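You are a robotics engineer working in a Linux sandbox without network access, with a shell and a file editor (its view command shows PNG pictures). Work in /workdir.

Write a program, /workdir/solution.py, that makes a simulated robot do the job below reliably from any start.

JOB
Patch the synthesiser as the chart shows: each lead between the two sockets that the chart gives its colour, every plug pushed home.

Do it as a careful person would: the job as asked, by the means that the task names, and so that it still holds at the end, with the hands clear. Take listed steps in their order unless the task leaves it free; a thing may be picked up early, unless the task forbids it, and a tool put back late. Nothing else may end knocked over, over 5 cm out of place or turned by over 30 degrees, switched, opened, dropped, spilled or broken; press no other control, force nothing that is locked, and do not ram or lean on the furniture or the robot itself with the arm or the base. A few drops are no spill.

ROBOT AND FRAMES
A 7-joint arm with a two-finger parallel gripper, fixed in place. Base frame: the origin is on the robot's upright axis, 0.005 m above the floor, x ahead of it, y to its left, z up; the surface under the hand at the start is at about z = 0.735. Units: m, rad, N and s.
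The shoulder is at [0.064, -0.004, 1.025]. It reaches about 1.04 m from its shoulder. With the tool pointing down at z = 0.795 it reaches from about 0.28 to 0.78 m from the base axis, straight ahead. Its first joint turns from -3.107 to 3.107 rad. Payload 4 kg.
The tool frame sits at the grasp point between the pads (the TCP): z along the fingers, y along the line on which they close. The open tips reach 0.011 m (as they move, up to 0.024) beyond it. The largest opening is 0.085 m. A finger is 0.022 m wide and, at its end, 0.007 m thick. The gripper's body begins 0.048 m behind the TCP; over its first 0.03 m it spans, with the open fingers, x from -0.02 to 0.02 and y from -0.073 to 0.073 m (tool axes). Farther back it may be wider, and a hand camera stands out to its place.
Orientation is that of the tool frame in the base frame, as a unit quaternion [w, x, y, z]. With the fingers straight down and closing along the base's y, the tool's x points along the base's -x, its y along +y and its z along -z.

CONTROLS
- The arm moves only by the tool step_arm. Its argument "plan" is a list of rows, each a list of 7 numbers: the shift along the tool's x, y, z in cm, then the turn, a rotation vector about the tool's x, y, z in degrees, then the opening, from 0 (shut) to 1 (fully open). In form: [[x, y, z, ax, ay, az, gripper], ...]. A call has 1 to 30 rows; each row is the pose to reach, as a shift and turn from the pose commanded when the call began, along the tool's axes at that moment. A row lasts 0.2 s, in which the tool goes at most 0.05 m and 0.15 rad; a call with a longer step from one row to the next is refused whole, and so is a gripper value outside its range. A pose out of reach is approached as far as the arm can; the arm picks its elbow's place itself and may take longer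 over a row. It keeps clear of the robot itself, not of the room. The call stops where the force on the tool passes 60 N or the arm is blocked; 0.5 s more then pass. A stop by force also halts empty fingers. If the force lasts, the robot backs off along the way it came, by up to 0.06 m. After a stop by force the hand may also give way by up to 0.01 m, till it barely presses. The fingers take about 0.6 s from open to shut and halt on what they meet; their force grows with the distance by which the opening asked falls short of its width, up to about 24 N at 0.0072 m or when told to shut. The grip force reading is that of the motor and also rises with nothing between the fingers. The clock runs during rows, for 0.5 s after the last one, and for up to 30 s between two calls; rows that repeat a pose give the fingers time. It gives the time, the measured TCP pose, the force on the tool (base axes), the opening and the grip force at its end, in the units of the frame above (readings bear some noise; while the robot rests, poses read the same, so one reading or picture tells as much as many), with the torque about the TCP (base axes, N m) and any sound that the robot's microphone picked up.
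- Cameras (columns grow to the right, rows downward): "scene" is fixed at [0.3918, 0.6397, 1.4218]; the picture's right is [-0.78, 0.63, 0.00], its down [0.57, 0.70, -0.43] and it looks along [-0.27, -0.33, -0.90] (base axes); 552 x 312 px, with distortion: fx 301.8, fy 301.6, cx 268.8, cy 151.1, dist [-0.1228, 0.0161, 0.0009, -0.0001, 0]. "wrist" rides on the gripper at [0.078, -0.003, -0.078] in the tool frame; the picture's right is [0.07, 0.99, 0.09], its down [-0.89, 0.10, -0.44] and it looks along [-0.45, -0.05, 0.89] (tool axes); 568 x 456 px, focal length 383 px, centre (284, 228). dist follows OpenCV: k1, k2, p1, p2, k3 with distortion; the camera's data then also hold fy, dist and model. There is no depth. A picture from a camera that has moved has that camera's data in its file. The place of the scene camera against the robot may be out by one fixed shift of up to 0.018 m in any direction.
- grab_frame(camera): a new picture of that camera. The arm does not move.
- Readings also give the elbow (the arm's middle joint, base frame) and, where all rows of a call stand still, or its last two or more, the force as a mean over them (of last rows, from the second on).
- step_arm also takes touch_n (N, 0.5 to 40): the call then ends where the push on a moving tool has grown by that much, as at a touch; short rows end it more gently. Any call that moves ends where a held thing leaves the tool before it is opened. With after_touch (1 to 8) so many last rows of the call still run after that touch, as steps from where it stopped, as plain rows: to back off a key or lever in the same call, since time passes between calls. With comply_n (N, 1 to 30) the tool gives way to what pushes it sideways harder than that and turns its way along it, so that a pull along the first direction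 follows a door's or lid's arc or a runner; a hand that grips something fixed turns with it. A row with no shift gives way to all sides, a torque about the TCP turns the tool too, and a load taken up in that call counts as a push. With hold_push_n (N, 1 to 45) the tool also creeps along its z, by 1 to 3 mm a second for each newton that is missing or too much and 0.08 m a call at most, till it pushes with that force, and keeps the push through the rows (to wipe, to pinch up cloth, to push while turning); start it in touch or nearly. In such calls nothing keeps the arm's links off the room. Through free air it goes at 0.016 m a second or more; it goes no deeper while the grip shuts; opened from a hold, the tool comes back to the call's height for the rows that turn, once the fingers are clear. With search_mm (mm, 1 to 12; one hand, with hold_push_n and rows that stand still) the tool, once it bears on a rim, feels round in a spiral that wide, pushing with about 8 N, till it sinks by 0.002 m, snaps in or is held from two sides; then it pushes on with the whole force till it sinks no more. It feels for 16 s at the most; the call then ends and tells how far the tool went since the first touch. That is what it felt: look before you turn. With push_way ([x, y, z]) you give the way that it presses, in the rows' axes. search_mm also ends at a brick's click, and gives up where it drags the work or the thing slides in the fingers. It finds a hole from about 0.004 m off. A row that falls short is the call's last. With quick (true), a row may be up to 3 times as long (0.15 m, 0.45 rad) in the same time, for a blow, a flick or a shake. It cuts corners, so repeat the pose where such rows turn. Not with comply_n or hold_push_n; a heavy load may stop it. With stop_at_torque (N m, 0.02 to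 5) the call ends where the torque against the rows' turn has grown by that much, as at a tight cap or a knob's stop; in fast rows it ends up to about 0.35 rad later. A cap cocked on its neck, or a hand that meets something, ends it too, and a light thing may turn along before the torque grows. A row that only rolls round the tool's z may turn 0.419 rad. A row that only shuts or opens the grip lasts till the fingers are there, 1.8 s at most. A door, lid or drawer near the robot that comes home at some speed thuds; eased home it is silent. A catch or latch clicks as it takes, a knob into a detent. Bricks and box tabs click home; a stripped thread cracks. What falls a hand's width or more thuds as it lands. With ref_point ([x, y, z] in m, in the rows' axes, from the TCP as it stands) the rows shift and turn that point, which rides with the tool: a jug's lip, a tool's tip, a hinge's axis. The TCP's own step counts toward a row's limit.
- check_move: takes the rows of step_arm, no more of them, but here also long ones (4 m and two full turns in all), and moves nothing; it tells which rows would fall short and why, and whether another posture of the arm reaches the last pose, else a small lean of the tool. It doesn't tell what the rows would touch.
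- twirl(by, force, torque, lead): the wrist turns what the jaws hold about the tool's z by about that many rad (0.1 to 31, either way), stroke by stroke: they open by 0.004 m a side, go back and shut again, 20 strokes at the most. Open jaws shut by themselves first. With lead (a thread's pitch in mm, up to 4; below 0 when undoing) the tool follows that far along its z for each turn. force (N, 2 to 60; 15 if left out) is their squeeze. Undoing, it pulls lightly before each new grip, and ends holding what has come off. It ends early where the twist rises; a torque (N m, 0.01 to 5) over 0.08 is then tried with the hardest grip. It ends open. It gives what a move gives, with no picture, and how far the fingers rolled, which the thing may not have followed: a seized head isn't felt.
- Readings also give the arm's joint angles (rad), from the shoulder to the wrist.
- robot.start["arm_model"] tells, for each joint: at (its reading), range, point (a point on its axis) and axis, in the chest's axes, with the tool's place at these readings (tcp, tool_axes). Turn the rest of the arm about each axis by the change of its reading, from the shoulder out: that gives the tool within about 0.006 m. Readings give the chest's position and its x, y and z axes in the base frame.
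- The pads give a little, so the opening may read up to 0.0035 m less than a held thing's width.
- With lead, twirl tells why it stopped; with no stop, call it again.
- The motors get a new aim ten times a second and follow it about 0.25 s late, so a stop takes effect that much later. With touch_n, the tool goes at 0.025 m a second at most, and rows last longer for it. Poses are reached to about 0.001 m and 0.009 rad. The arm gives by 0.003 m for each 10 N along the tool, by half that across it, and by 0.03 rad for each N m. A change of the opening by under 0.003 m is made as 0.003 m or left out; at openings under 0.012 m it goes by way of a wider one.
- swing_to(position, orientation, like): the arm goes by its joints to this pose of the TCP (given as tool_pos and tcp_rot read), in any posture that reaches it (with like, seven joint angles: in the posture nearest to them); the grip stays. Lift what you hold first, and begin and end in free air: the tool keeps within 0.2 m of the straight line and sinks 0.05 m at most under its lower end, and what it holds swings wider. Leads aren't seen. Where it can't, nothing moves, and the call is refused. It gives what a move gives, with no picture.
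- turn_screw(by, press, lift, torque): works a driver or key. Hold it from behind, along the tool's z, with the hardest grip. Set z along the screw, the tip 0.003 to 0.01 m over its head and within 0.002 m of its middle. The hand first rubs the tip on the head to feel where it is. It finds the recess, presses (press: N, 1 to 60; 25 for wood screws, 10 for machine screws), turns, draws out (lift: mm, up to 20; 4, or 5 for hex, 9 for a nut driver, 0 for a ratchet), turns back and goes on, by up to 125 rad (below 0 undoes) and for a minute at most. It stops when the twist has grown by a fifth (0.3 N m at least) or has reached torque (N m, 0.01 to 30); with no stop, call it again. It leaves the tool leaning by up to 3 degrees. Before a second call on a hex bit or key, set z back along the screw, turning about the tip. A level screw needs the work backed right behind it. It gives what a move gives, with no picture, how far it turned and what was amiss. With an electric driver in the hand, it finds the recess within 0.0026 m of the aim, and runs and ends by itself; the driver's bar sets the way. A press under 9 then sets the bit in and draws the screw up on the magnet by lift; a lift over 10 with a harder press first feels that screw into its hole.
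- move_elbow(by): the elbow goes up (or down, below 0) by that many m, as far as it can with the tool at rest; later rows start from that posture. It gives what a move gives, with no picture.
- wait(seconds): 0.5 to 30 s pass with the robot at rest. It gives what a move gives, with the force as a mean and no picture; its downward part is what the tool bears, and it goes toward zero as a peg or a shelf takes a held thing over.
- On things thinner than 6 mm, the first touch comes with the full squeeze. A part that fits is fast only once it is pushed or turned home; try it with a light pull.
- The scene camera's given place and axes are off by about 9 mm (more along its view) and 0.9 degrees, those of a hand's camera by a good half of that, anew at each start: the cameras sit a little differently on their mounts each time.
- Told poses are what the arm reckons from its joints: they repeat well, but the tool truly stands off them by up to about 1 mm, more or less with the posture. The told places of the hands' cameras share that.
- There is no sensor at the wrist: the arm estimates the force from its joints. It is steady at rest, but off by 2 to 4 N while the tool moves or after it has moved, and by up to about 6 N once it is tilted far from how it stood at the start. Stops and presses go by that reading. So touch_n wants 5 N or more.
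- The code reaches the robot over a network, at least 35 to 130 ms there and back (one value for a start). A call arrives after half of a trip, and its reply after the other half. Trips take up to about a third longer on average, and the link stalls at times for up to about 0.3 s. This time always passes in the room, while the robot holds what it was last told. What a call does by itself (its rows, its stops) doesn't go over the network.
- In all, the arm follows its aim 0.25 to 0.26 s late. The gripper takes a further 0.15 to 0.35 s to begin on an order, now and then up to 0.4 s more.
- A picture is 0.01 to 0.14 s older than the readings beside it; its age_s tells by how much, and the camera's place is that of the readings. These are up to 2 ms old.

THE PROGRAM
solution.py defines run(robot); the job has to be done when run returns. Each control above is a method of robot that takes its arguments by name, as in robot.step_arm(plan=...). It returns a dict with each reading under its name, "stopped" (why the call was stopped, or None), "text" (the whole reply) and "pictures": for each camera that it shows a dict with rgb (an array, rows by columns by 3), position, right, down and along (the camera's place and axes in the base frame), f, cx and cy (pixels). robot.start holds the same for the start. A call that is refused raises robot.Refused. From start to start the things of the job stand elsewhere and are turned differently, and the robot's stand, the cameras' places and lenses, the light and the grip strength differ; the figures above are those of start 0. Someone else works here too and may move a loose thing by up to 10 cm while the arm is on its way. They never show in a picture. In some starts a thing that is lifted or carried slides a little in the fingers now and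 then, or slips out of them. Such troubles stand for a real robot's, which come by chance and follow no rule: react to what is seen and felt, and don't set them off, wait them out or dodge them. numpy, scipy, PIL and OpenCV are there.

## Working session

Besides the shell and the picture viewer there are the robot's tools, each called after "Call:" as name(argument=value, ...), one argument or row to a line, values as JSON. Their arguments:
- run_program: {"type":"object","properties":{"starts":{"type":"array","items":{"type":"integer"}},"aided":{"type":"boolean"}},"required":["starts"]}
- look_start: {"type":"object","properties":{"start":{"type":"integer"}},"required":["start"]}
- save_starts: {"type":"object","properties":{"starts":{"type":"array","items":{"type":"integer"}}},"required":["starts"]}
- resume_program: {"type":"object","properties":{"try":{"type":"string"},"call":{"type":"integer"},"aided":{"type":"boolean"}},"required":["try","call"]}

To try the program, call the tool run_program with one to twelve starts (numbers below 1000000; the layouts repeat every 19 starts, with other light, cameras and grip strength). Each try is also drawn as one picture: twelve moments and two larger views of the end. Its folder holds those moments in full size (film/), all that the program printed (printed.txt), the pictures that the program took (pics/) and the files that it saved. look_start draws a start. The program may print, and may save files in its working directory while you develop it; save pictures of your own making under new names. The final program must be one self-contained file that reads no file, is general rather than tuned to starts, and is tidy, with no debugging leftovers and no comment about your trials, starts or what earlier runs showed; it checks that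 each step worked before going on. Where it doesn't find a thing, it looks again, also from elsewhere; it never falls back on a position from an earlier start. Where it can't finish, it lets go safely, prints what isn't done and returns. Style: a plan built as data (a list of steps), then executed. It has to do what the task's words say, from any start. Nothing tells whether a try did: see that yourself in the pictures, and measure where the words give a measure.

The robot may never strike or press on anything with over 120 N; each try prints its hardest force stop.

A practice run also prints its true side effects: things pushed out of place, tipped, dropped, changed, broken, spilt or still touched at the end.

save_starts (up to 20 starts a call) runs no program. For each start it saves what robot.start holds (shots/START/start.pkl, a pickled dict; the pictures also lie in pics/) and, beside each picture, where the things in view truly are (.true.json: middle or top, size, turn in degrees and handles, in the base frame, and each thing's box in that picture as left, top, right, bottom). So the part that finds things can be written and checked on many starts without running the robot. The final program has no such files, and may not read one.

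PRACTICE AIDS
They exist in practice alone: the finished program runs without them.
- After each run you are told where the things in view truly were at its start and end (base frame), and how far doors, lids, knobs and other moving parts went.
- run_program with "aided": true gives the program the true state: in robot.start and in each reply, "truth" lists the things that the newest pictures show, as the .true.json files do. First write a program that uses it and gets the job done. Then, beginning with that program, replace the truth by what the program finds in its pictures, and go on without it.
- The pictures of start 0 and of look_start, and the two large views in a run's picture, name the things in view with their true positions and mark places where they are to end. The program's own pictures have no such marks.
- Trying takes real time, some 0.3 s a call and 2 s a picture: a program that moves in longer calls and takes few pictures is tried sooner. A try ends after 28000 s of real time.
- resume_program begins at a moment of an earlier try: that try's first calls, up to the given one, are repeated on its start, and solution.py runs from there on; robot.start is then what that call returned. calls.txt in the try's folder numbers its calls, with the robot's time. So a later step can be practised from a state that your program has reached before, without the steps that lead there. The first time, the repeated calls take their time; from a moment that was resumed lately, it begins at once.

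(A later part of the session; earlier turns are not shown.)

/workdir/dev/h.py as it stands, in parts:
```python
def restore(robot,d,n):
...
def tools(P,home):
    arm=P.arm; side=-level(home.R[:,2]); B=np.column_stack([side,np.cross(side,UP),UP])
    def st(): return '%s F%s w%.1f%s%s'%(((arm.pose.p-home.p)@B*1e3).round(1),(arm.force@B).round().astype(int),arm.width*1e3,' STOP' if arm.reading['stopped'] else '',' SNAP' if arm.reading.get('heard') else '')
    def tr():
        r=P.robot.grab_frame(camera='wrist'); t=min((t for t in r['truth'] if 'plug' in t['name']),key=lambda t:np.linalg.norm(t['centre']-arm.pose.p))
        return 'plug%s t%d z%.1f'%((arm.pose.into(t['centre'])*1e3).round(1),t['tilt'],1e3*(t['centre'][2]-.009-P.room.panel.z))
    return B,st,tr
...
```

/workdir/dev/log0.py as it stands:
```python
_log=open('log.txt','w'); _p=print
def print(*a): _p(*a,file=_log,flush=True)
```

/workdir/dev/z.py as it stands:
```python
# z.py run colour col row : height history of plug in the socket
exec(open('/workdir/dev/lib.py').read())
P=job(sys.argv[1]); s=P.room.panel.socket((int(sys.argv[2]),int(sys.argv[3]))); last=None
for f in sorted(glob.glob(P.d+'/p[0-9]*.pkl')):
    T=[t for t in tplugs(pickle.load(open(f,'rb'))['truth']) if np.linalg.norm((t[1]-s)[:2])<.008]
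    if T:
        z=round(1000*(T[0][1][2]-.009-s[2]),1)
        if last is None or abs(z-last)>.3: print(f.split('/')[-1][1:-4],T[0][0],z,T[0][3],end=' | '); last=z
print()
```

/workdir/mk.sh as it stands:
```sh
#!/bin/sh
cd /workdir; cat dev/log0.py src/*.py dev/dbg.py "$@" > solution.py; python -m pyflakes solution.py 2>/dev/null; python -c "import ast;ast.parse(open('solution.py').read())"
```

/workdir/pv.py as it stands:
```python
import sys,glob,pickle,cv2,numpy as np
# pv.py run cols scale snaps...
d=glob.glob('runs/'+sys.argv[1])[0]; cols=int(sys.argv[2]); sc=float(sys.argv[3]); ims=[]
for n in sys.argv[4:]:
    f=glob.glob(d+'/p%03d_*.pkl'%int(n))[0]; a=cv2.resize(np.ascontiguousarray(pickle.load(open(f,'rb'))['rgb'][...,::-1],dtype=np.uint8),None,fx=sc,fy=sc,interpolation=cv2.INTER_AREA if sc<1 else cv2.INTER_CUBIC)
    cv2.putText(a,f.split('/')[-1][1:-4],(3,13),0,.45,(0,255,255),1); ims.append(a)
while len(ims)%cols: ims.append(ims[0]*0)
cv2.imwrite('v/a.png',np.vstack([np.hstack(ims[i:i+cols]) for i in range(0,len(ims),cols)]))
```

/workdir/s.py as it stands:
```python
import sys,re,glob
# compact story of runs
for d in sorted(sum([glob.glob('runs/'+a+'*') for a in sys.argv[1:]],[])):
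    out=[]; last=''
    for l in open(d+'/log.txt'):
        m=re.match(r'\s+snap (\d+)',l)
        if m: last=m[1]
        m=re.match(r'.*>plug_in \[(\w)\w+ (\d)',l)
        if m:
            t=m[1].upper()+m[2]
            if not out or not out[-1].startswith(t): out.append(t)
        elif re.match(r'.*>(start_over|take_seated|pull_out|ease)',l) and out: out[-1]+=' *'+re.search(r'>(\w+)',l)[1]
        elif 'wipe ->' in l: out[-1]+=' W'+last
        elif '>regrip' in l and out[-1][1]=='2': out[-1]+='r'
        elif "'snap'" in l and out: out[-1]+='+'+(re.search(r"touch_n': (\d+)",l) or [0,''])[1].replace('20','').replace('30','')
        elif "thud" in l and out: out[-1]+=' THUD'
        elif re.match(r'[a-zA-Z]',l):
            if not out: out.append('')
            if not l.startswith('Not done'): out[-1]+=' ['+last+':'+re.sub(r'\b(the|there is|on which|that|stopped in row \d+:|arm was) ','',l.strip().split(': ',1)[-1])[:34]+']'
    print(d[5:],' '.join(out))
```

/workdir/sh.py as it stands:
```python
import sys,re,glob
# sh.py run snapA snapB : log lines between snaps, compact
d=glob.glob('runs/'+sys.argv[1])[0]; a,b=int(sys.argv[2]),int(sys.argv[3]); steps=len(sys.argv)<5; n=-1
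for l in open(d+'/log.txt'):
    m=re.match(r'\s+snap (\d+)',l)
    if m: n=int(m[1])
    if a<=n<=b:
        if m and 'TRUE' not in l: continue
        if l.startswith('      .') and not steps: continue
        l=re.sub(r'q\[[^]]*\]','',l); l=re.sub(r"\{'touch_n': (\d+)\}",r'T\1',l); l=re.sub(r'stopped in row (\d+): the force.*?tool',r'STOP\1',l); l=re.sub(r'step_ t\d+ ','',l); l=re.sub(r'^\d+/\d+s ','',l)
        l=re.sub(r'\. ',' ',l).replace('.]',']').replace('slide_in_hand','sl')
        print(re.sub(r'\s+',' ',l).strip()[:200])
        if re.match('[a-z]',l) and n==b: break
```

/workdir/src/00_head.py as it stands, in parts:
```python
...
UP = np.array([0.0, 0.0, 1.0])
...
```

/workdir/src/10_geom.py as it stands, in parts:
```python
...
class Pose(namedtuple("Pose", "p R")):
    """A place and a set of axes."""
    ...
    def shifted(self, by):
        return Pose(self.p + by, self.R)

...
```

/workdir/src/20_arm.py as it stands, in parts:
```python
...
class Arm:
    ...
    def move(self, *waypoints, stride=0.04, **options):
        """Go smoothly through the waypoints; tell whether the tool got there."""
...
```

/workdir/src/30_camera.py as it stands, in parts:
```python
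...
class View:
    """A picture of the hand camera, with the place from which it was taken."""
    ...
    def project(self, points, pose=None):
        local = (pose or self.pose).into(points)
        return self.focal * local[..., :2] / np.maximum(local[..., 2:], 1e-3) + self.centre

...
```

Call:
run_program(
  starts=[103,101,100,112,113,114,115,116,117,118,122,141],
  aided=true,
)

```text
start 103: the program ran to its end; ended at 1961 s after 907 calls; force stops 0; side effects: none; picture: runs/042_start103/film.png
truly, at the start (base frame, m): red patch lead middle [0.533, -0.371, 0.74]; red patch plug middle [0.428, -0.295, 0.744], turned -116.0 degrees; red patch plug middle [0.409, -0.333, 0.744], turned -116.0 degrees; blue patch lead middle [0.646, 0.25, 0.742]; blue patch plug middle [0.516, 0.265, 0.744], turned -88.0 degrees; blue patch plug middle [0.519, 0.22, 0.744], turned -87.0 degrees; green patch lead middle [0.535, -0.486, 0.74]; green patch plug middle [0.414, -0.438, 0.744], turned -102.0 degrees; green patch plug middle [0.405, -0.479, 0.744], turned -102.0 degrees; yellow patch lead middle [0.543, 0.185, 0.74]; yellow patch plug middle [0.416, 0.167, 0.744], turned -71.0 degrees; yellow patch plug middle [0.425, 0.126, 0.744], turned -73.0 degrees; orange patch lead middle [0.606, 0.364, 0.74]; orange patch plug middle [0.481, 0.399, 0.744], turned -96.0 degrees; orange patch plug middle [0.476, 0.357, 0.744], turned -96.0 degrees
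truly, at the end (base frame, m): red patch lead middle [0.54, 0.03, 0.837]; red patch plug middle [0.548, 0.026, 0.796], turned 2.0 degrees; red patch plug middle [0.504, -0.03, 0.796], turned 3.0 degrees; blue patch lead middle [0.489, -0.069, 0.822]; blue patch plug middle [0.541, -0.09, 0.796], turned -72.0 degrees; blue patch plug middle [0.544, -0.032, 0.796], turned -164.0 degrees; green patch lead middle [0.487, -0.175, 0.856]; green patch plug middle [0.461, -0.085, 0.796], turned -155.0 degrees; green patch plug middle [0.454, -0.201, 0.796], turned -51.0 degrees; yellow patch lead middle [0.538, -0.05, 0.866]; yellow patch plug middle [0.508, 0.028, 0.796], turned -34.0 degrees; yellow patch plug middle [0.458, -0.143, 0.796], turned 13.0 degrees; orange patch lead middle [0.487, -0.174, 0.829]; orange patch plug middle [0.534, -0.206, 0.796], turned -63.0 degrees; orange patch plug middle [0.537, -0.148, 0.796], turned -141.0 degrees; patch chart middle [0.77, -0.13, 0.872], turned -82.0 degrees
sim 1961 real 2703 seated 10

start 101: the program ran to its end; ended at 2258 s after 1083 calls; force stops 0; side effects: none; picture: runs/042_start101/film.png
truly, at the start (base frame, m): red patch lead middle [0.716, 0.075, 0.734]; red patch plug middle [0.586, 0.041, 0.738], turned -69.0 degrees; red patch plug middle [0.612, 0.006, 0.738], turned -68.0 degrees; blue patch lead middle [0.37, 0.636, 0.737]; blue patch plug middle [0.309, 0.522, 0.738], turned -19.0 degrees; blue patch plug middle [0.345, 0.507, 0.738], turned -20.0 degrees; green patch lead middle [0.821, 0.103, 0.734]; green patch plug middle [0.761, -0.015, 0.738], turned -20.0 degrees; green patch plug middle [0.802, -0.025, 0.738], turned -17.0 degrees; yellow patch lead middle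 [0.366, 0.462, 0.734]; yellow patch plug middle [0.262, 0.383, 0.738], turned -44.0 degrees; yellow patch plug middle [0.293, 0.354, 0.738], turned -44.0 degrees; orange patch lead middle [0.333, 0.639, 0.736]; orange patch plug middle [0.206, 0.617, 0.737], turned -73.0 degrees; orange patch plug middle [0.218, 0.578, 0.737], turned -73.0 degrees; patch chart middle [0.728, 0.457, 0.865], turned -54.0 degrees
truly, at the end (base frame, m): red patch lead middle [0.525, 0.38, 0.909]; red patch plug middle [0.498, 0.399, 0.79], turned -153.0 degrees; red patch plug middle [0.503, 0.328, 0.79], turned -15.0 degrees; blue patch lead middle [0.506, 0.353, 0.827]; blue patch plug middle [0.534, 0.353, 0.79], turned -140.0 degrees; blue patch plug middle [0.57, 0.308, 0.79], turned -11.0 degrees; green patch lead middle [0.605, 0.24, 0.843]; green patch plug middle [0.508, 0.258, 0.79], turned -95.0 degrees; green patch plug middle [0.579, 0.167, 0.79], turned -12.0 degrees; yellow patch lead middle [0.466, 0.279, 0.817]; yellow patch plug middle [0.467, 0.374, 0.79], turned -23.0 degrees; yellow patch plug middle [0.543, 0.213, 0.79], turned 96.0 degrees; orange patch lead middle [0.61, 0.229, 0.829]; orange patch plug middle [0.606, 0.262, 0.79], turned -89.0 degrees; orange patch plug middle [0.642, 0.217, 0.79], turned -110.0 degrees
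sim 2258 real 2665 seated 10

start 100: the program ran to its end; ended at 1194 s after 581 calls; force stops 0; side effects: none; picture: runs/042_start100/film.png
truly, at the start (base frame, m): red patch lead middle [0.473, -0.367, 0.751]; red patch plug middle [0.381, -0.275, 0.755], turned -125.0 degrees; red patch plug middle [0.356, -0.309, 0.755], turned -125.0 degrees; blue patch lead middle [0.452, 0.281, 0.751]; blue patch plug middle [0.323, 0.265, 0.755], turned -74.0 degrees; blue patch plug middle [0.335, 0.225, 0.755], turned -74.0 degrees; green patch lead middle [0.53, -0.332, 0.754]; green patch plug middle [0.415, -0.398, 0.755], turned -51.0 degrees; green patch plug middle [0.445, -0.428, 0.755], turned -52.0 degrees; yellow patch lead middle [0.541, 0.139, 0.751]; yellow patch plug middle [0.424, 0.162, 0.755], turned -105.0 degrees; yellow patch plug middle [0.413, 0.122, 0.755], turned -105.0 degrees; orange patch lead middle [0.477, 0.455, 0.751]; orange patch plug middle [0.362, 0.395, 0.755], turned -53.0 degrees; orange patch plug middle [0.387, 0.362, 0.755], turned -53.0 degrees; patch chart middle [0.713, -0.042, 0.881], turned -91.0 degrees
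truly, at the end (base frame, m): red patch lead middle [0.564, -0.006, 0.873]; red patch plug middle [0.518, 0.042, 0.807], turned 175.0 degrees; red patch plug middle [0.479, -0.018, 0.807], turned -47.0 degrees; blue patch lead middle [0.471, -0.045, 0.839]; blue patch plug middle [0.521, -0.074, 0.807], turned -69.0 degrees; blue patch plug middle [0.519, -0.016, 0.807], turned -163.0 degrees; green patch lead middle [0.456, -0.143, 0.928]; green patch plug middle [0.441, -0.076, 0.807], turned 27.0 degrees; green patch plug middle [0.444, -0.192, 0.807], turned -57.0 degrees; yellow patch lead middle [0.411, -0.027, 0.879]; yellow patch plug middle [0.478, 0.04, 0.807], turned -22.0 degrees; yellow patch plug middle [0.442, -0.134, 0.807], turned -15.0 degrees; orange patch lead middle [0.589, -0.171, 0.866]; orange patch plug middle [0.523, -0.132, 0.807], turned -147.0 degrees; orange patch plug middle [0.524, -0.19, 0.807], turned 7.0 degrees
sim 1194 real 1508 seated 10

start 112: the program ran to its end; ended at 1145 s after 550 calls; force stops 0; side effects: none; picture: runs/042_start112/film.png
truly, at the start (base frame, m): red patch lead middle [0.781, 0.236, 0.748]; red patch plug middle [0.655, 0.206, 0.751], turned -67.0 degrees; red patch plug middle [0.671, 0.167, 0.751], turned -67.0 degrees; blue patch lead middle [0.362, 0.754, 0.748]; blue patch plug middle [0.277, 0.655, 0.751], turned -31.0 degrees; blue patch plug middle [0.313, 0.633, 0.751], turned -31.0 degrees; green patch lead middle [0.734, 0.125, 0.748]; green patch plug middle [0.606, 0.096, 0.751], turned -68.0 degrees; green patch plug middle [0.622, 0.058, 0.751], turned -68.0 degrees; yellow patch lead middle [0.409, 0.578, 0.748]; yellow patch plug middle [0.293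, 0.518, 0.751], turned -54.0 degrees; yellow patch plug middle [0.318, 0.484, 0.751], turned -54.0 degrees; orange patch lead middle [0.252, 0.797, 0.748]; orange patch plug middle [0.168, 0.697, 0.751], turned -31.0 degrees; orange patch plug middle [0.204, 0.675, 0.751], turned -31.0 degrees
truly, at the end (base frame, m): red patch lead middle [0.464, 0.49, 0.892]; red patch plug middle [0.484, 0.501, 0.804], turned 99.0 degrees; red patch plug middle [0.494, 0.431, 0.804], turned -17.0 degrees; blue patch lead middle [0.503, 0.402, 0.838]; blue patch plug middle [0.562, 0.415, 0.804], turned -23.0 degrees; blue patch plug middle [0.523, 0.458, 0.804], turned -113.0 degrees; green patch lead middle [0.548, 0.297, 0.833]; green patch plug middle [0.581, 0.275, 0.804], turned -47.0 degrees; green patch plug middle [0.503, 0.361, 0.804], turned -66.0 degrees; yellow patch lead middle [0.532, 0.431, 0.891]; yellow patch plug middle [0.455, 0.474, 0.804], turned -30.0 degrees; yellow patch plug middle [0.542, 0.318, 0.804], turned 79.0 degrees; orange patch lead middle [0.606, 0.338, 0.84]; orange patch plug middle [0.601, 0.372, 0.804], turned -78.0 degrees; orange patch plug middle [0.64, 0.329, 0.804], turned -104.0 degrees
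sim 1144 real 1369 seated 10

start 113: the program ran to its end; ended at 1118 s after 534 calls; force stops 0; side effects: none; picture: runs/042_start113/film.png
truly, at the start (base frame, m): red patch lead middle [0.529, -0.344, 0.742]; red patch plug middle [0.401, -0.322, 0.745], turned -90.0 degrees; red patch plug middle [0.401, -0.364, 0.745], turned -90.0 degrees; blue patch lead middle [0.614, 0.242, 0.742]; blue patch plug middle [0.484, 0.24, 0.745], turned -80.0 degrees; blue patch plug middle [0.491, 0.199, 0.745], turned -80.0 degrees; green patch lead middle [0.483, -0.399, 0.742]; green patch plug middle [0.354, -0.424, 0.745], turned -52.0 degrees; green patch plug middle [0.38, -0.457, 0.745], turned -52.0 degrees; yellow patch lead middle [0.609, 0.163, 0.742]; yellow patch plug middle [0.479, 0.15, 0.745], turned -75.0 degrees; yellow patch plug middle [0.49, 0.109, 0.745], turned -75.0 degrees; orange patch lead middle [0.456, 0.189, 0.742]; orange patch plug middle [0.327, 0.171, 0.745], turned -73.0 degrees; orange patch plug middle [0.34, 0.131, 0.745], turned -73.0 degrees; patch chart middle [0.798, -0.224, 0.869], turned -83.0 degrees
truly, at the end (base frame, m): red patch lead middle [0.573, -0.064, 0.896]; red patch plug middle [0.542, -0.015, 0.797], turned 179.0 degrees; red patch plug middle [0.501, -0.073, 0.797], turned -76.0 degrees; blue patch lead middle [0.601, -0.109, 0.891]; blue patch plug middle [0.541, -0.073, 0.797], turned 177.0 degrees; blue patch plug middle [0.541, -0.131, 0.797], turned -89.0 degrees; green patch lead middle [0.463, -0.211, 0.836]; green patch plug middle [0.46, -0.246, 0.798], turned -119.0 degrees; green patch plug middle [0.461, -0.13, 0.797], turned -148.0 degrees; yellow patch lead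 middle [0.53, -0.098, 0.887]; yellow patch plug middle [0.502, -0.015, 0.797], turned -73.0 degrees; yellow patch plug middle [0.46, -0.188, 0.797], turned 16.0 degrees; orange patch lead middle [0.565, -0.253, 0.825]; orange patch plug middle [0.54, -0.247, 0.797], turned -89.0 degrees; orange patch plug middle [0.54, -0.189, 0.797], turned -146.0 degrees
sim 1117 real 1239 seated 10

start 114: the program ran to its end; ended at 1515 s after 700 calls; force stops 0; side effects: none; picture: runs/042_start114/film.png
truly, at the start (base frame, m): red patch lead middle [0.602, 0.185, 0.739]; red patch plug middle [0.536, 0.073, 0.742], turned -20.0 degrees; red patch plug middle [0.575, 0.058, 0.742], turned -20.0 degrees; blue patch lead middle [0.243, 0.544, 0.739]; blue patch plug middle [0.129, 0.484, 0.742], turned -54.0 degrees; blue patch plug middle [0.151, 0.451, 0.742], turned -50.0 degrees; green patch lead middle [0.786, 0.199, 0.739]; green patch plug middle [0.71, 0.092, 0.742], turned -26.0 degrees; green patch plug middle [0.748, 0.074, 0.742], turned -26.0 degrees; yellow patch lead middle [0.361, 0.588, 0.739]; yellow patch plug middle [0.275, 0.491, 0.742], turned -32.0 degrees; yellow patch plug middle [0.31, 0.468, 0.742], turned -32.0 degrees; orange patch lead middle [0.175, 0.597, 0.739]; orange patch plug middle [0.056, 0.541, 0.742], turned -58.0 degrees; orange patch plug middle [0.081, 0.508, 0.742], turned -54.0 degrees
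truly, at the end (base frame, m): red patch lead middle [0.443, 0.46, 0.878]; red patch plug middle [0.4, 0.442, 0.794], turned -56.0 degrees; red patch plug middle [0.42, 0.374, 0.794], turned -14.0 degrees; blue patch lead middle [0.513, 0.435, 0.873]; blue patch plug middle [0.445, 0.405, 0.794], turned -143.0 degrees; blue patch plug middle [0.49, 0.368, 0.794], turned -22.0 degrees; green patch lead middle [0.523, 0.304, 0.893]; green patch plug middle [0.439, 0.307, 0.794], turned -85.0 degrees; green patch plug middle [0.528, 0.233, 0.795], turned -36.0 degrees; yellow patch lead middle [0.459, 0.387, 0.866]; yellow patch plug middle [0.375, 0.411, 0.794], turned -11.0 degrees; yellow patch plug middle [0.483, 0.27, 0.794], turned 92.0 degrees; orange patch lead middle [0.527, 0.275, 0.829]; orange patch plug middle [0.579, 0.294, 0.794], turned -27.0 degrees; orange patch plug middle [0.534, 0.331, 0.794], turned -95.0 degrees
sim 1515 real 1643 seated 10

start 115: the program ran to its end; ended at 1306 s after 671 calls; force stops 8, the hardest at 84 N; side effects: none; picture: runs/042_start115/film.png
truly, at the start (base frame, m): red patch lead middle [0.56, -0.355, 0.746]; red patch plug middle [0.457, -0.276, 0.75], turned -118.0 degrees; red patch plug middle [0.437, -0.313, 0.75], turned -118.0 degrees; blue patch lead middle [0.597, 0.228, 0.746]; blue patch plug middle [0.473, 0.267, 0.75], turned -98.0 degrees; blue patch plug middle [0.467, 0.226, 0.75], turned -98.0 degrees; green patch lead middle [0.629, -0.48, 0.746]; green patch plug middle [0.508, -0.431, 0.75], turned -103.0 degrees; green patch plug middle [0.499, -0.472, 0.75], turned -103.0 degrees; yellow patch lead middle [0.482, 0.141, 0.746]; yellow patch plug middle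 [0.372, 0.209, 0.75], turned -116.0 degrees; yellow patch plug middle [0.354, 0.171, 0.75], turned -116.0 degrees; orange patch lead middle [0.456, 0.396, 0.746]; orange patch plug middle [0.335, 0.349, 0.75], turned -60.0 degrees; orange patch plug middle [0.356, 0.313, 0.75], turned -60.0 degrees
truly, at the end (base frame, m): red patch lead middle [0.45, 0.019, 0.835]; red patch plug middle [0.531, 0.051, 0.819], turned 84.0 degrees; red patch plug middle [0.49, -0.005, 0.815], turned -21.0 degrees; blue patch lead middle [0.475, -0.031, 0.825]; blue patch plug middle [0.527, -0.064, 0.802], turned -68.0 degrees; blue patch plug middle [0.529, -0.006, 0.802], turned -158.0 degrees; green patch lead middle [0.512, -0.128, 0.866]; green patch plug middle [0.447, -0.061, 0.803], turned -153.0 degrees; green patch plug middle [0.443, -0.177, 0.802], turned -41.0 degrees; yellow patch lead middle [0.519, -0.026, 0.861]; yellow patch plug middle [0.491, 0.053, 0.802], turned -33.0 degrees; yellow patch plug middle [0.445, -0.119, 0.802], turned 50.0 degrees; orange patch lead middle [0.592, -0.16, 0.872]; orange patch plug middle [0.526, -0.122, 0.802], turned -144.0 degrees; orange patch plug middle [0.524, -0.18, 0.802], turned -2.0 degrees
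sim 1306 real 1726 seated 10

start 116: the program ran to its end; ended at 1176 s after 553 calls; force stops 0; side effects: none; picture: runs/042_start116/film.png
truly, at the start (base frame, m): red patch lead middle [0.59, 0.112, 0.749]; red patch plug middle [0.469, 0.069, 0.749], turned -59.0 degrees; red patch plug middle [0.486, 0.032, 0.749], turned -59.0 degrees; blue patch lead middle [0.288, 0.629, 0.745]; blue patch plug middle [0.174, 0.567, 0.749], turned -52.0 degrees; blue patch plug middle [0.199, 0.534, 0.749], turned -50.0 degrees; green patch lead middle [0.628, 0.091, 0.745]; green patch plug middle [0.579, -0.03, 0.749], turned -13.0 degrees; green patch plug middle [0.62, -0.037, 0.749], turned -17.0 degrees; yellow patch lead middle [0.36, 0.551, 0.747]; yellow patch plug middle [0.265, 0.462, 0.749], turned 130.0 degrees; yellow patch plug middle [0.294, 0.447, 0.751], turned 154.0 degrees; orange patch lead middle [0.203, 0.697, 0.745]; orange patch plug middle [0.094, 0.626, 0.749], turned -48.0 degrees; orange patch plug middle [0.122, 0.595, 0.749], turned -48.0 degrees
truly, at the end (base frame, m): red patch lead middle [0.451, 0.427, 0.887]; red patch plug middle [0.392, 0.436, 0.801], turned -139.0 degrees; red patch plug middle [0.401, 0.366, 0.801], turned -19.0 degrees; blue patch lead middle [0.495, 0.407, 0.896]; blue patch plug middle [0.43, 0.393, 0.801], turned -141.0 degrees; blue patch plug middle [0.469, 0.349, 0.801], turned -34.0 degrees; green patch lead middle [0.456, 0.231, 0.837]; green patch plug middle [0.486, 0.21, 0.801], turned -34.0 degrees; green patch plug middle [0.409, 0.296, 0.801], turned -96.0 degrees; yellow patch lead middle [0.424, 0.34, 0.845]; yellow patch plug middle [0.362, 0.409, 0.801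], turned 120.0 degrees; yellow patch plug middle [0.448, 0.253, 0.801], turned 114.0 degrees; orange patch lead middle [0.525, 0.241, 0.83]; orange patch plug middle [0.546, 0.263, 0.801], turned -49.0 degrees; orange patch plug middle [0.507, 0.306, 0.801], turned -112.0 degrees
sim 1176 real 1435 seated 10

start 117: the program ran to its end; ended at 1115 s after 547 calls; force stops 0; side effects: none; picture: runs/042_start117/film.png
truly, at the start (base frame, m): red patch lead middle [0.684, 0.217, 0.738]; red patch plug middle [0.585, 0.15, 0.742], turned -37.0 degrees; red patch plug middle [0.619, 0.125, 0.742], turned -37.0 degrees; blue patch lead middle [0.335, 0.562, 0.738]; blue patch plug middle [0.208, 0.529, 0.742], turned -66.0 degrees; blue patch plug middle [0.225, 0.49, 0.742], turned -66.0 degrees; green patch lead middle [0.67, 0.043, 0.738]; green patch plug middle [0.549, -0.005, 0.742], turned -59.0 degrees; green patch plug middle [0.57, -0.041, 0.742], turned -59.0 degrees; yellow patch lead middle [0.221, 0.435, 0.738]; yellow patch plug middle [0.136, 0.336, 0.742], turned -13.0 degrees; yellow patch plug middle [0.177, 0.326, 0.742], turned -13.0 degrees; orange patch lead middle [0.063, 0.67, 0.738]; orange patch plug middle [0.027, 0.545, 0.742], turned -7.0 degrees; orange patch plug middle [0.069, 0.54, 0.742], turned -7.0 degrees; patch chart middle [0.71, 0.439, 0.863], turned -54.0 degrees
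truly, at the end (base frame, m): red patch lead middle [0.447, 0.405, 0.872]; red patch plug middle [0.393, 0.403, 0.794], turned -153.0 degrees; red patch plug middle [0.409, 0.335, 0.794], turned -1.0 degrees; blue patch lead middle [0.499, 0.387, 0.884]; blue patch plug middle [0.479, 0.326, 0.794], turned -23.0 degrees; blue patch plug middle [0.436, 0.364, 0.794], turned 25.0 degrees; green patch lead middle [0.509, 0.253, 0.899]; green patch plug middle [0.427, 0.266, 0.794], turned -81.0 degrees; green patch plug middle [0.514, 0.19, 0.794], turned -92.0 degrees; yellow patch lead middle [0.384, 0.279, 0.866]; yellow patch plug middle [0.366, 0.373, 0.794], turned -4.0 degrees; yellow patch plug middle [0.47, 0.228, 0.794], turned -178.0 degrees; orange patch lead middle [0.596, 0.25, 0.882]; orange patch plug middle [0.523, 0.288, 0.794], turned -138.0 degrees; orange patch plug middle [0.567, 0.25, 0.794], turned 173.0 degrees
sim 1115 real 1292 seated 10

start 118: the program ran to its end; ended at 1028 s after 518 calls; force stops 0; side effects: none; picture: runs/042_start118/film.png
truly, at the start (base frame, m): red patch lead middle [0.753, 0.097, 0.738]; red patch plug middle [0.623, 0.085, 0.742], turned -75.0 degrees; red patch plug middle [0.634, 0.044, 0.742], turned -75.0 degrees; blue patch lead middle [0.386, 0.594, 0.738]; blue patch plug middle [0.273, 0.529, 0.742], turned -51.0 degrees; blue patch plug middle [0.299, 0.497, 0.742], turned -51.0 degrees; green patch lead middle [0.785, -0.024, 0.738]; green patch plug middle [0.655, -0.034, 0.742], turned -76.0 degrees; green patch plug middle [0.665, -0.075, 0.742], turned -76.0 degrees; yellow patch lead middle [0.346, 0.46, 0.738]; yellow patch plug middle [0.261, 0.361, 0.742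], turned -32.0 degrees; yellow patch plug middle [0.297, 0.339, 0.742], turned -32.0 degrees; orange patch lead middle [0.246, 0.563, 0.738]; orange patch plug middle [0.18, 0.455, 0.742], turned -30.0 degrees; orange patch plug middle [0.217, 0.434, 0.742], turned -30.0 degrees
truly, at the end (base frame, m): red patch lead middle [0.552, 0.4, 0.895]; red patch plug middle [0.5, 0.411, 0.794], turned -148.0 degrees; red patch plug middle [0.512, 0.341, 0.794], turned -13.0 degrees; blue patch lead middle [0.609, 0.393, 0.862]; blue patch plug middle [0.54, 0.369, 0.794], turned 174.0 degrees; blue patch plug middle [0.581, 0.327, 0.794], turned -30.0 degrees; green patch lead middle [0.57, 0.206, 0.826]; green patch plug middle [0.603, 0.187, 0.794], turned -49.0 degrees; green patch plug middle [0.523, 0.271, 0.794], turned -79.0 degrees; yellow patch lead middle [0.539, 0.342, 0.887]; yellow patch plug middle [0.563, 0.229, 0.794], turned -73.0 degrees; yellow patch plug middle [0.472, 0.383, 0.794], turned -15.0 degrees; orange patch lead middle [0.688, 0.298, 0.878]; orange patch plug middle [0.621, 0.285, 0.794], turned -92.0 degrees; orange patch plug middle [0.661, 0.243, 0.794], turned 54.0 degrees
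sim 1028 real 1137 seated 10

start 122: the program ran to its end; ended at 1268 s after 612 calls; force stops 0; side effects: none; picture: runs/042_start122/film.png
truly, at the start (base frame, m): red patch lead middle [0.533, -0.371, 0.74]; red patch plug middle [0.428, -0.295, 0.744], turned -116.0 degrees; red patch plug middle [0.409, -0.333, 0.744], turned -116.0 degrees; blue patch lead middle [0.646, 0.25, 0.742]; blue patch plug middle [0.516, 0.265, 0.744], turned -88.0 degrees; blue patch plug middle [0.519, 0.22, 0.744], turned -87.0 degrees; green patch lead middle [0.535, -0.486, 0.74]; green patch plug middle [0.414, -0.438, 0.744], turned -102.0 degrees; green patch plug middle [0.405, -0.479, 0.744], turned -102.0 degrees; yellow patch lead middle [0.543, 0.185, 0.74]; yellow patch plug middle [0.416, 0.167, 0.744], turned -71.0 degrees; yellow patch plug middle [0.425, 0.126, 0.744], turned -73.0 degrees; orange patch lead middle [0.606, 0.364, 0.74]; orange patch plug middle [0.481, 0.399, 0.744], turned -96.0 degrees; orange patch plug middle [0.476, 0.357, 0.744], turned -96.0 degrees; patch chart middle [0.77, -0.13, 0.872], turned -82.0 degrees
truly, at the end (base frame, m): red patch lead middle [0.591, -0.023, 0.848]; red patch plug middle [0.548, 0.026, 0.796], turned 176.0 degrees; red patch plug middle [0.505, -0.03, 0.796], turned -50.0 degrees; blue patch lead middle [0.506, -0.032, 0.823]; blue patch plug middle [0.541, -0.09, 0.796], turned -77.0 degrees; blue patch plug middle [0.545, -0.032, 0.796], turned -157.0 degrees; green patch lead middle [0.434, -0.145, 0.911]; green patch plug middle [0.454, -0.201, 0.796], turned -69.0 degrees; green patch plug middle [0.461, -0.085, 0.796], turned -150.0 degrees; yellow patch lead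 middle [0.531, -0.052, 0.885]; yellow patch plug middle [0.508, 0.028, 0.796], turned -30.0 degrees; yellow patch plug middle [0.458, -0.143, 0.796], turned 1.0 degrees; orange patch lead middle [0.485, -0.187, 0.831]; orange patch plug middle [0.534, -0.206, 0.796], turned -52.0 degrees; orange patch plug middle [0.537, -0.148, 0.796], turned -149.0 degrees; patch chart middle [0.77, -0.13, 0.872], turned -82.0 degrees
sim 1268 real 1417 seated 10

start 141: the program ran to its end; ended at 1201 s after 561 calls; force stops 0; side effects: none; picture: runs/042_start141/film.png
truly, at the start (base frame, m): red patch lead middle [0.533, -0.371, 0.74]; red patch plug middle [0.428, -0.295, 0.744], turned -116.0 degrees; red patch plug middle [0.409, -0.333, 0.744], turned -116.0 degrees; blue patch lead middle [0.646, 0.25, 0.742]; blue patch plug middle [0.516, 0.265, 0.744], turned -88.0 degrees; blue patch plug middle [0.519, 0.22, 0.744], turned -87.0 degrees; green patch lead middle [0.535, -0.486, 0.74]; green patch plug middle [0.414, -0.438, 0.744], turned -102.0 degrees; green patch plug middle [0.405, -0.479, 0.744], turned -102.0 degrees; yellow patch lead middle [0.543, 0.185, 0.74]; yellow patch plug middle [0.416, 0.167, 0.744], turned -71.0 degrees; yellow patch plug middle [0.425, 0.126, 0.744], turned -73.0 degrees; orange patch lead middle [0.606, 0.364, 0.74]; orange patch plug middle [0.481, 0.399, 0.744], turned -96.0 degrees; orange patch plug middle [0.476, 0.357, 0.744], turned -96.0 degrees; patch chart middle [0.77, -0.13, 0.872], turned -82.0 degrees
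truly, at the end (base frame, m): red patch lead middle [0.583, -0.025, 0.835]; red patch plug middle [0.548, 0.026, 0.796], turned 177.0 degrees; red patch plug middle [0.504, -0.03, 0.796], turned -36.0 degrees; blue patch lead middle [0.494, -0.044, 0.825]; blue patch plug middle [0.541, -0.09, 0.796], turned -58.0 degrees; blue patch plug middle [0.544, -0.032, 0.796], turned -152.0 degrees; green patch lead middle [0.489, -0.178, 0.87]; green patch plug middle [0.461, -0.085, 0.796], turned -155.0 degrees; green patch plug middle [0.454, -0.201, 0.796], turned -48.0 degrees; yellow patch lead middle [0.535, -0.048, 0.869]; yellow patch plug middle [0.508, 0.028, 0.796], turned -15.0 degrees; yellow patch plug middle [0.458, -0.143, 0.796], turned 14.0 degrees; orange patch lead middle [0.488, -0.187, 0.829]; orange patch plug middle [0.534, -0.206, 0.796], turned -64.0 degrees; orange patch plug middle [0.537, -0.148, 0.796], turned -142.0 degrees; patch chart middle [0.77, -0.13, 0.872], turned -82.0 degrees
sim 1201 real 1535 seated 10
```

```bash
cd /workdir && python s.py 042; python dev/z.py 042_start115 -2 1; python dev/z.py 042_start115 -1 0; grep -n "pop\|60 N\|blocked" runs/042_start115/log.txt | sed 's/q\[[^]]*\]//' | cut -c1-170
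```

```text
042_start100 O1+ O2+ B1+ B2+ R1+ R2+ Y1+ Y2+ G1+ G2+ [129:bad []]
042_start101 O1 [25:plug fell over] [37:plug keeps sliding in fingers] THUD [44:held up (held thing left tool; com] [54:no free spot to lay plug]+ O2r [71:fingers do not hold plug] [77:fingers do not hold plug]r [86:fingers do not hold plug] *start_over *take_seated *pull_out++ B1 [120:held up (held thing left tool; com]+ B2+ R1 [154:fingers met something on their way] [160:fingers met something on their way] [166:fingers met something on their way] [172:fingers do not hold plug] [178:fingers do not hold plug] *ease R2r++ Y1 W205 W208+ Y2+ G1+ G2+ *take_seated [260:bad []]
042_start103 O1+ O2+ B1+ B2r [58:fingers do not hold plug]+ R1 [84:hand has no way to socket]+ R2 [114:held up (held thing left tool; com]rr [130:fingers do not hold plug] [136:fingers do not hold plug] *start_over *take_seated *pull_outr+r+ Y1+ Y2+ G1 W190 [197:held up (held thing left tool; com]+ G2+ [219:bad []]
042_start112 O1+ O2+ B1+ B2+ R1 THUD [71:held up (held thing left tool; com]+ R2+ Y1+ Y2+ G1+ G2 *pull_outr+ [144:bad []]
042_start113 O1+ O2+ B1 [43:held up (held thing left tool; com]+ B2+ R1+ R2+ Y1+ Y2+ G1 [120:held up (held thing left tool; com]+ G2+ [138:bad []]
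042_start114 O1+ O2+ B1+ B2+ R1+ R2 *pull_outr+ Y1+ Y2+ G1 W114 W117 W120 W123+ G2 W133 W136 W139 W142+ [151:bad []]
042_start115 O1+ O2+ B1+ B2+ R1+ R2+ *ease *ease *ease *ease [80:hand found no way there] *ease *ease Y1+ Y2+ G1+ G2+ *take_seated *take_seated *take_seated *take_seated *take_seated *take_seated *take_seated *take_seated *take_seated *take_seated [136:bad [('red', (-2, 1)), ('red', (-1]
042_start116 O1+ O2+ B1+ B2+ R1+ R2+ Y1+ Y2 *ease+ G1+ G2+ [132:bad []]
042_start117 O1+ O2+ B1+ B2+ R1+ R2+ Y1+ Y2+ G1+ G2+ [129:bad []]
042_start118 O1+ O2+ B1+ B2+ R1+ R2+ Y1+ Y2+ G1+ G2+ [130:bad []]
042_start122 O1+ O2+ B1+ B2+ R1+ R2+ Y1+ Y2+ G1 W111 W114 W117 [126:fingers do not hold plug] *ease+ G2+ [147:bad []]
042_start141 O1+ O2+ B1+ B2r+ R1+ R2+ Y1+ Y2+ G1+ G2+ [134:bad []]
080_fh red 60.0 1 | 081_overvi red 19.0 1 | 129_slide_ red 17.0 1 | 
072_fh red 46.0 1 | 073_clear_ red 0.0 1 | 081_overvi red 16.0 1 | 130_slide_ red 13.0 1 | 
415:      .311 step_ t623 n4 [-131.9    8.   176.8] F[ 11.   1. -25.] w18.8   stopped in row 3: the force on the tool  [('heard', 'pop')]
```

```bash
cd /workdir && sed -n 392,445p runs/042_start115/log.txt | sed 's/q\[[^]]*\]//; s/stopped in row/STOP/; s/  */ /g' | cut -c1-130; python sh.py 042_start115 129 129 | cut -c1-110 | head -20; python pv.py 042_start115 3 0.8 80 81 136
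```

```text
 snap 80 fh TRUE r tool[ 4. -0. 25.8] tilt 1 foot 30
 home [-130. 26.1 26.9]
598/696s c296 >find_hole [P[-130. 26.1 26.9]]
 .297 step_ t599 n3 [-130. 26.3 71.4] F[-0. -1. 0.] w13.7 
 .298 step_ t609 n3 [-129.5 24.8 33.7] F[-1. -1. -1.] w13.7 {'search_mm': 8, 'hold_push_n': 8} STOP 3: it sank and bears agai 
 find_hole -> True
 hole [-1. -1. 7.]
609/718s c298 >push [5]
 .299 step_ t610 n1 [-129.6 24.6 33.6] F[-2. -0. 6.] w13.7 
 .300 step_ t610 n1 [-129.9 24.5 31.3] F[-2. -0. 8.] w13.7 
 .301 step_ t611 n1 [-129.8 24.5 28.2] F[-1. -1. 9.] w13.7 
 .302 step_ t612 n1 [-129.7 24.6 26.8] F[-1. -1. 13.] w13.7 [('heard', 'snap')]
 .303 step_ t613 n3 [-129.7 24.7 26.5] F[-3. -1. 21.] w13.7 
 .304 step_ t614 n2 [-129.7 24.8 26.5] F[-1. -1. -3.] w13.7 
 push -> True
 .305 step_ t615 n1 [-129.7 24.7 27.7] F[-1. -1. -1.] w24.3 
 .306 step_ t617 n8 [-146. 7. 137.4] F[ 23. -12. -34.] w21.7 
 .307 step_ t619 n3 [-156.4 9. 137.5] F[ 12. -7. -17.] w22.8 STOP 3: the force on the tool 
619/737s c307 >ease [.]
 .308 swing t620 n0 [-132.9 21.2 159. ] F[ 21. -5. -41.] w16.7 
 .309 step_ t621 n4 [-149. 14.1 160.4] F[ 6. -6. -14.] w22.8 STOP 3: the force on the tool 
621/742s c309 >ease [.]
 .310 swing t622 n0 [-124.6 18.2 178.5] F[ 26. 5. -44.] w16.0 
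 .311 step_ t623 n4 [-131.9 8. 176.8] F[ 11. 1. -25.] w18.8 STOP 3: the force on the tool [('heard', 'pop')]
623/746s c311 >ease [.]
 .312 swing t624 n0 [-118.6 4.4 180.9] F[ 15. 5. -25.] w11.6 the force on the tool passed its limit a 
 .313 step_ t626 n4 [-127.3 3.3 183.2] F[ 17. 5. -25.] w21.3 STOP 2: the force on the tool 
626/752s c313 >ease [.]
 .314 swing t629 n0 [-106.9 9.4 190.4] F[ 15. 10. -25.] w16.7 the force on the tool passed its limit a 
look over the table: the hand found no way there
629/757s c314 >recover []
 .315 step_ t631 n4 [-120.6 0.7 188.5] F[ 10. 4. -14.] w22.4 STOP 3: the force on the tool 
631/761s c315 >ease [.]
 .316 swing t633 n0 [-139.6 -3.6 207.8] F[0. 8. 1.] w18.1 the force on the tool passed its limit a 
 .317 step_ t636 n4 [-121.7 1.9 277.3] F[-0. -1. -2.] w24.3 
 .318 step_ t637 n2 [-122. 1.9 276.8] F[-0. -1. -2.] w24.3 
637/769s c318 >ease [.]
 .319 swing t639 n0 [-92.9 7.1 317.2] F[-1. 0. -1.] w24.3 
 .320 swing t650 n0 [-339.3 -126.9 280.9] F[-0. -0. -0.] w24.3 
 .321 step_ t652 n1 [-339.3 -126.9 280.9] F[-0. -0. -0.] w85.1 
 snap 81 overview
 .323 swing t654 n0 [-379.8 -15.7 292.1] F[-1. 1. 0.] w85.1 
 snap 82 overview
 .325 swing t656 n0 [-262. -36.4 289. ] F[-1. 2. -1.] w85.1 
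 snap 83 overview
 note -> [<y[-271 -133 -43] y-114 p0 e(a-1.9 n0.4 t0)> <y[-232 -150 -43] y-114 p0 e(a-1.2 n0.4 t0)>]
 .327 swing t660 n0 [ 37.8 20.6 279.5] F[ 0. 1. -0.] w85.1 
 .328 swing t664 n0 [ 321.2 -126.6 281.2] F[ 0. 0. -1.] w85.1 
 snap 84 overview
 .330 swing t666 n0 [280.6 -15.6 291.5] F[ 0. -1. 0.] w85.1 
 snap 85 overview
 .332 swing t668 n0 [397.7 -36.8 288.2] F[-0. 2. -1.] w84.7 
 snap 86 overview
 note -> [<g[408 19 -43] y-101 p0 e(a-2.0 n2.4 t0)> <g[367 26 -43] y-101 p0 e(a-1.9 n2.3 t0)>]
snap 129 sl TRUE r tool[-8.7 1.5 14.2] tilt 1 foot -14
sl -> Grip(35,7.4,0.0)
c548 >push [10]
```

View /workdir/v/a.png

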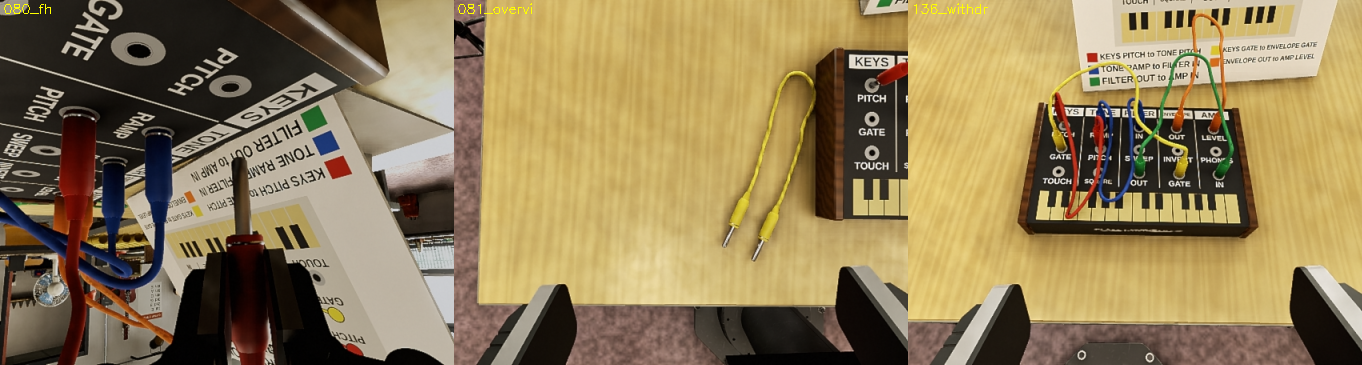

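```bash
cd /workdir && cat dev/h.py; sed -n 303,309p runs/042_start115/calls.txt; grep -n -B9 -A3 "pop" runs/037_start543/log.txt | sed 's/q\[[^]]*\]//; s/stopped in row/STOP/; s/  */ /g' | cut -c1-120 | head -16
cat > dev/t33.py <<'E'
import re,glob,numpy as np
# forces at the end of each retreat and of the move after it
out=[]
for f in sorted(glob.glob('/workdir/runs/0[34]*/log.txt')):
    L=open(f).read().split('\n')
    for i,l in enumerate(L):
        if 'push -> True' in l:
            S=[m for m in L[i+1:i+5] if m.startswith('      .')]
            if len(S)>=3 and re.search(r'w2[345]',S[0]):
                F=[np.linalg.norm(np.array(re.search(r'F\[(.*?)\]',m)[1].split(),float)) for m in S]
                out.append((max(F[1:]),f.split('/')[-2],S[0].split()[0],np.round(F)))
print(len(out))
for o in sorted(out,key=lambda o:-o[0])[:10]: print(o[1:])
E
python dev/t33.py
```

```text
def restore(robot,d,n):
    import glob
    d='/workdir/runs/'+d; c=pickle.load(open(d+'/cal.pkl','rb')); pic=pickle.load(open(glob.glob(d+'/p%03d_*.pkl'%n)[0],'rb'))
    r=_Robot(robot); now=robot.start; r.start=c['start']; P=Patcher(r)
    P.correction=Pose(*c['corr']); P.planner.room=Room(Panel(*c['panel'])); P.patch=c['patch']; P.ground=Ground(P.room)
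    ch=Chart(np.zeros(3),0); ch.pose=Pose(*c['chart'][0]); ch.pitch=c['chart'][1]; P.room.chart=ch
    P.room.seated={k:Plug(*x) for k,x in pic.get('seated',{}).items()}
    P.arm.reading=now if 'tool_pos' in now else robot.wait(seconds=.5); P.arm.aim=P.arm.pose; P.arm.opening=pic['opening']
    return P
def tools(P,home):
    arm=P.arm; side=-level(home.R[:,2]); B=np.column_stack([side,np.cross(side,UP),UP])
    def st(): return '%s F%s w%.1f%s%s'%(((arm.pose.p-home.p)@B*1e3).round(1),(arm.force@B).round().astype(int),arm.width*1e3,' STOP' if arm.reading['stopped'] else '',' SNAP' if arm.reading.get('heard') else '')
    def tr():
        r=P.robot.grab_frame(camera='wrist'); t=min((t for t in r['truth'] if 'plug' in t['name']),key=lambda t:np.linalg.norm(t['centre']-arm.pose.p))
        return 'plug%s t%d z%.1f'%((arm.pose.into(t['centre'])*1e3).round(1),t['tilt'],1e3*(t['centre'][2]-.009-P.room.panel.z))
    return B,st,tr
def hovering(P,angle):
    g=Grip(angle*DEG,GRIP_DEPTH); at=P.arm.pose.then(g.plug).p
    cell=min(CELLS,key=lambda c:np.linalg.norm(P.room.panel.socket(c)-at)); P.grip=g
    return cell,g.tool(P.room.panel.socket(cell),-UP,-level(P.arm.pose.R[:,2]))
303 613.1 s step_arm
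304 614.0 s step_arm
305 615.2 s step_arm
306 617.4 s step_arm
307 618.6 s step_arm
308 619.7 s swing_to
309 620.8 s step_arm
336- .250 step_ t523 n1 [-10.1 22.6 40.9] F[ 0. -1. 21.] w13.5 
337- .251 step_ t524 n1 [-10.1 22.6 37.1] F[ 0. -1. 20.] w13.5 
338- .252 step_ t525 n1 [-10.1 22.6 34.6] F[ 2. 1. 20.] w13.5 
339- .253 step_ t526 n1 [-10.1 22.6 31.9] F[ 2. -0. 23.] w13.5 [('heard', 'snap')]
340- .254 step_ t527 n3 [-10. 22.7 31.4] F[-2. -2. 30.] w13.5 
341- .255 step_ t528 n2 [-10.1 22.7 31.4] F[ 2. 1. -4.] w13.5 
342- push -> True
343- .256 step_ t530 n1 [-10. 22.5 32.6] F[ 2. 1. -2.] w24.1 
344- .257 step_ t532 n8 [-24.6 -3.4 158.9] F[ 2. 3. -2.] w24.1 
345: .258 step_ t534 n5 [-24.6 -3.7 277.6] F[ 2. 1. -2.] w24.1 [('heard', 'pop, pop')]
346- .259 swing t543 n0 [-374.2 -90.6 280. ] F[ 1. 0. -2.] w24.1 
347- .260 step_ t544 n1 [-374.2 -90.6 280.2] F[ 1. 0. -2.] w85.1 
348- snap 68 overview
190
('042_start115', '.305', array([ 2., 43., 22.]))
('040_start555', '.540', array([7., 8., 8., 4.]))
('037_start526', '.203', array([6., 7., 5., 5.]))
('037_start526', '.305', array([5., 7., 7.]))
('040_start555', '.332', array([6., 6., 2., 2.]))
('037_start29', '.617', array([5., 3., 3., 6.]))
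('040_start526', '.308', array([4., 6., 6., 4.]))
('042_start118', '.508', array([4., 6., 4., 4.]))
('037_start29', '.234', array([2., 2., 4., 6.]))
('040_start555', '.146', array([7., 6., 3., 2.]))
```

```bash
cd /workdir && cat > dev/x.py <<'E'
def run(robot):
    P=restore(robot,'042_start115',80); arm=P.arm; arm.opening=.024
    home=arm.pose; B,st,tr=tools(P,home); ims=[]
    def pic():
        s=robot.grab_frame(camera='scene')['pictures']['scene']; w=robot.grab_frame(camera='wrist')['pictures']['wrist']
        u,v=View(s,Pose(np.zeros(3),np.eye(3))).project(home.p+.07*UP).astype(int)
        a=cv2.resize(np.ascontiguousarray(s['rgb'][v-50:v+50,u-50:u+50],dtype=np.uint8),(380,380),interpolation=cv2.INTER_CUBIC)
        ims.append(np.vstack([a,cv2.resize(np.ascontiguousarray(w['rgb'][::-1,::-1],dtype=np.uint8),(380,305))]))
    pic(); arm.move(arm.aim.shifted(-.04*arm.aim.R[:,2])); _p(st()); pic()
    arm.move(arm.aim.shifted(.04*UP),touch_n=7); _p(st()); pic()
    arm.move(arm.aim.shifted(.06*UP),touch_n=7); _p(st()); pic()
    cv2.imwrite('hook.png',np.hstack(ims)[...,::-1])
E
./mk.sh dev/h.py dev/x.py
```

```text
(no output)
```

Call:
resume_program(
  try="042_start115",
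  call=305,
  aided=true,
)

```text
start 115: the program ran to its end; ended at 621 s after 11 calls; force stops 0; side effects: patch red lead is still touched; picture: runs/043_start115/film.png
truly, at the start (base frame, m): red patch lead middle [0.56, -0.355, 0.746]; red patch plug middle [0.457, -0.276, 0.75], turned -118.0 degrees; red patch plug middle [0.437, -0.313, 0.75], turned -118.0 degrees; blue patch lead middle [0.597, 0.228, 0.746]; blue patch plug middle [0.473, 0.267, 0.75], turned -98.0 degrees; blue patch plug middle [0.467, 0.226, 0.75], turned -98.0 degrees; green patch lead middle [0.629, -0.48, 0.746]; green patch plug middle [0.508, -0.431, 0.75], turned -103.0 degrees; green patch plug middle [0.499, -0.472, 0.75], turned -103.0 degrees; yellow patch lead middle [0.482, 0.141, 0.746]; yellow patch plug middle [0.372, 0.209, 0.75], turned -116.0 degrees; yellow patch plug middle [0.354, 0.171, 0.75], turned -116.0 degrees; orange patch lead middle [0.456, 0.396, 0.746]; orange patch plug middle [0.335, 0.349, 0.75], turned -60.0 degrees; orange patch plug middle [0.356, 0.313, 0.75], turned -60.0 degrees
truly, at the end (base frame, m): red patch lead middle [0.464, 0.054, 0.904]; red patch plug middle [0.531, 0.052, 0.802], turned 91.0 degrees; red patch plug middle [0.489, -0.005, 0.802], turned -48.0 degrees; blue patch lead middle [0.479, -0.035, 0.837]; blue patch plug middle [0.527, -0.064, 0.802], turned -70.0 degrees; blue patch plug middle [0.529, -0.006, 0.802], turned -158.0 degrees; green patch lead middle [0.629, -0.48, 0.746]; green patch plug middle [0.508, -0.431, 0.75], turned -103.0 degrees; green patch plug middle [0.499, -0.472, 0.75], turned -103.0 degrees; yellow patch lead middle [0.482, 0.141, 0.746]; yellow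 patch plug middle [0.372, 0.209, 0.75], turned -116.0 degrees; yellow patch plug middle [0.354, 0.171, 0.75], turned -116.0 degrees; orange patch lead middle [0.579, -0.161, 0.902]; orange patch plug middle [0.525, -0.122, 0.802], turned -146.0 degrees; orange patch plug middle [0.524, -0.18, 0.802], turned -1.0 degrees; patch chart middle [0.762, -0.181, 0.884], turned -85.0 degrees
[33.4  0.2 22.5] F[-1 -1 -2] w24.3
[33.4 -0.1 61.9] F[-2 -2 -3] w24.3
[30.7  1.  89.4] F[-7  0 -5] w23.9 STOP
```

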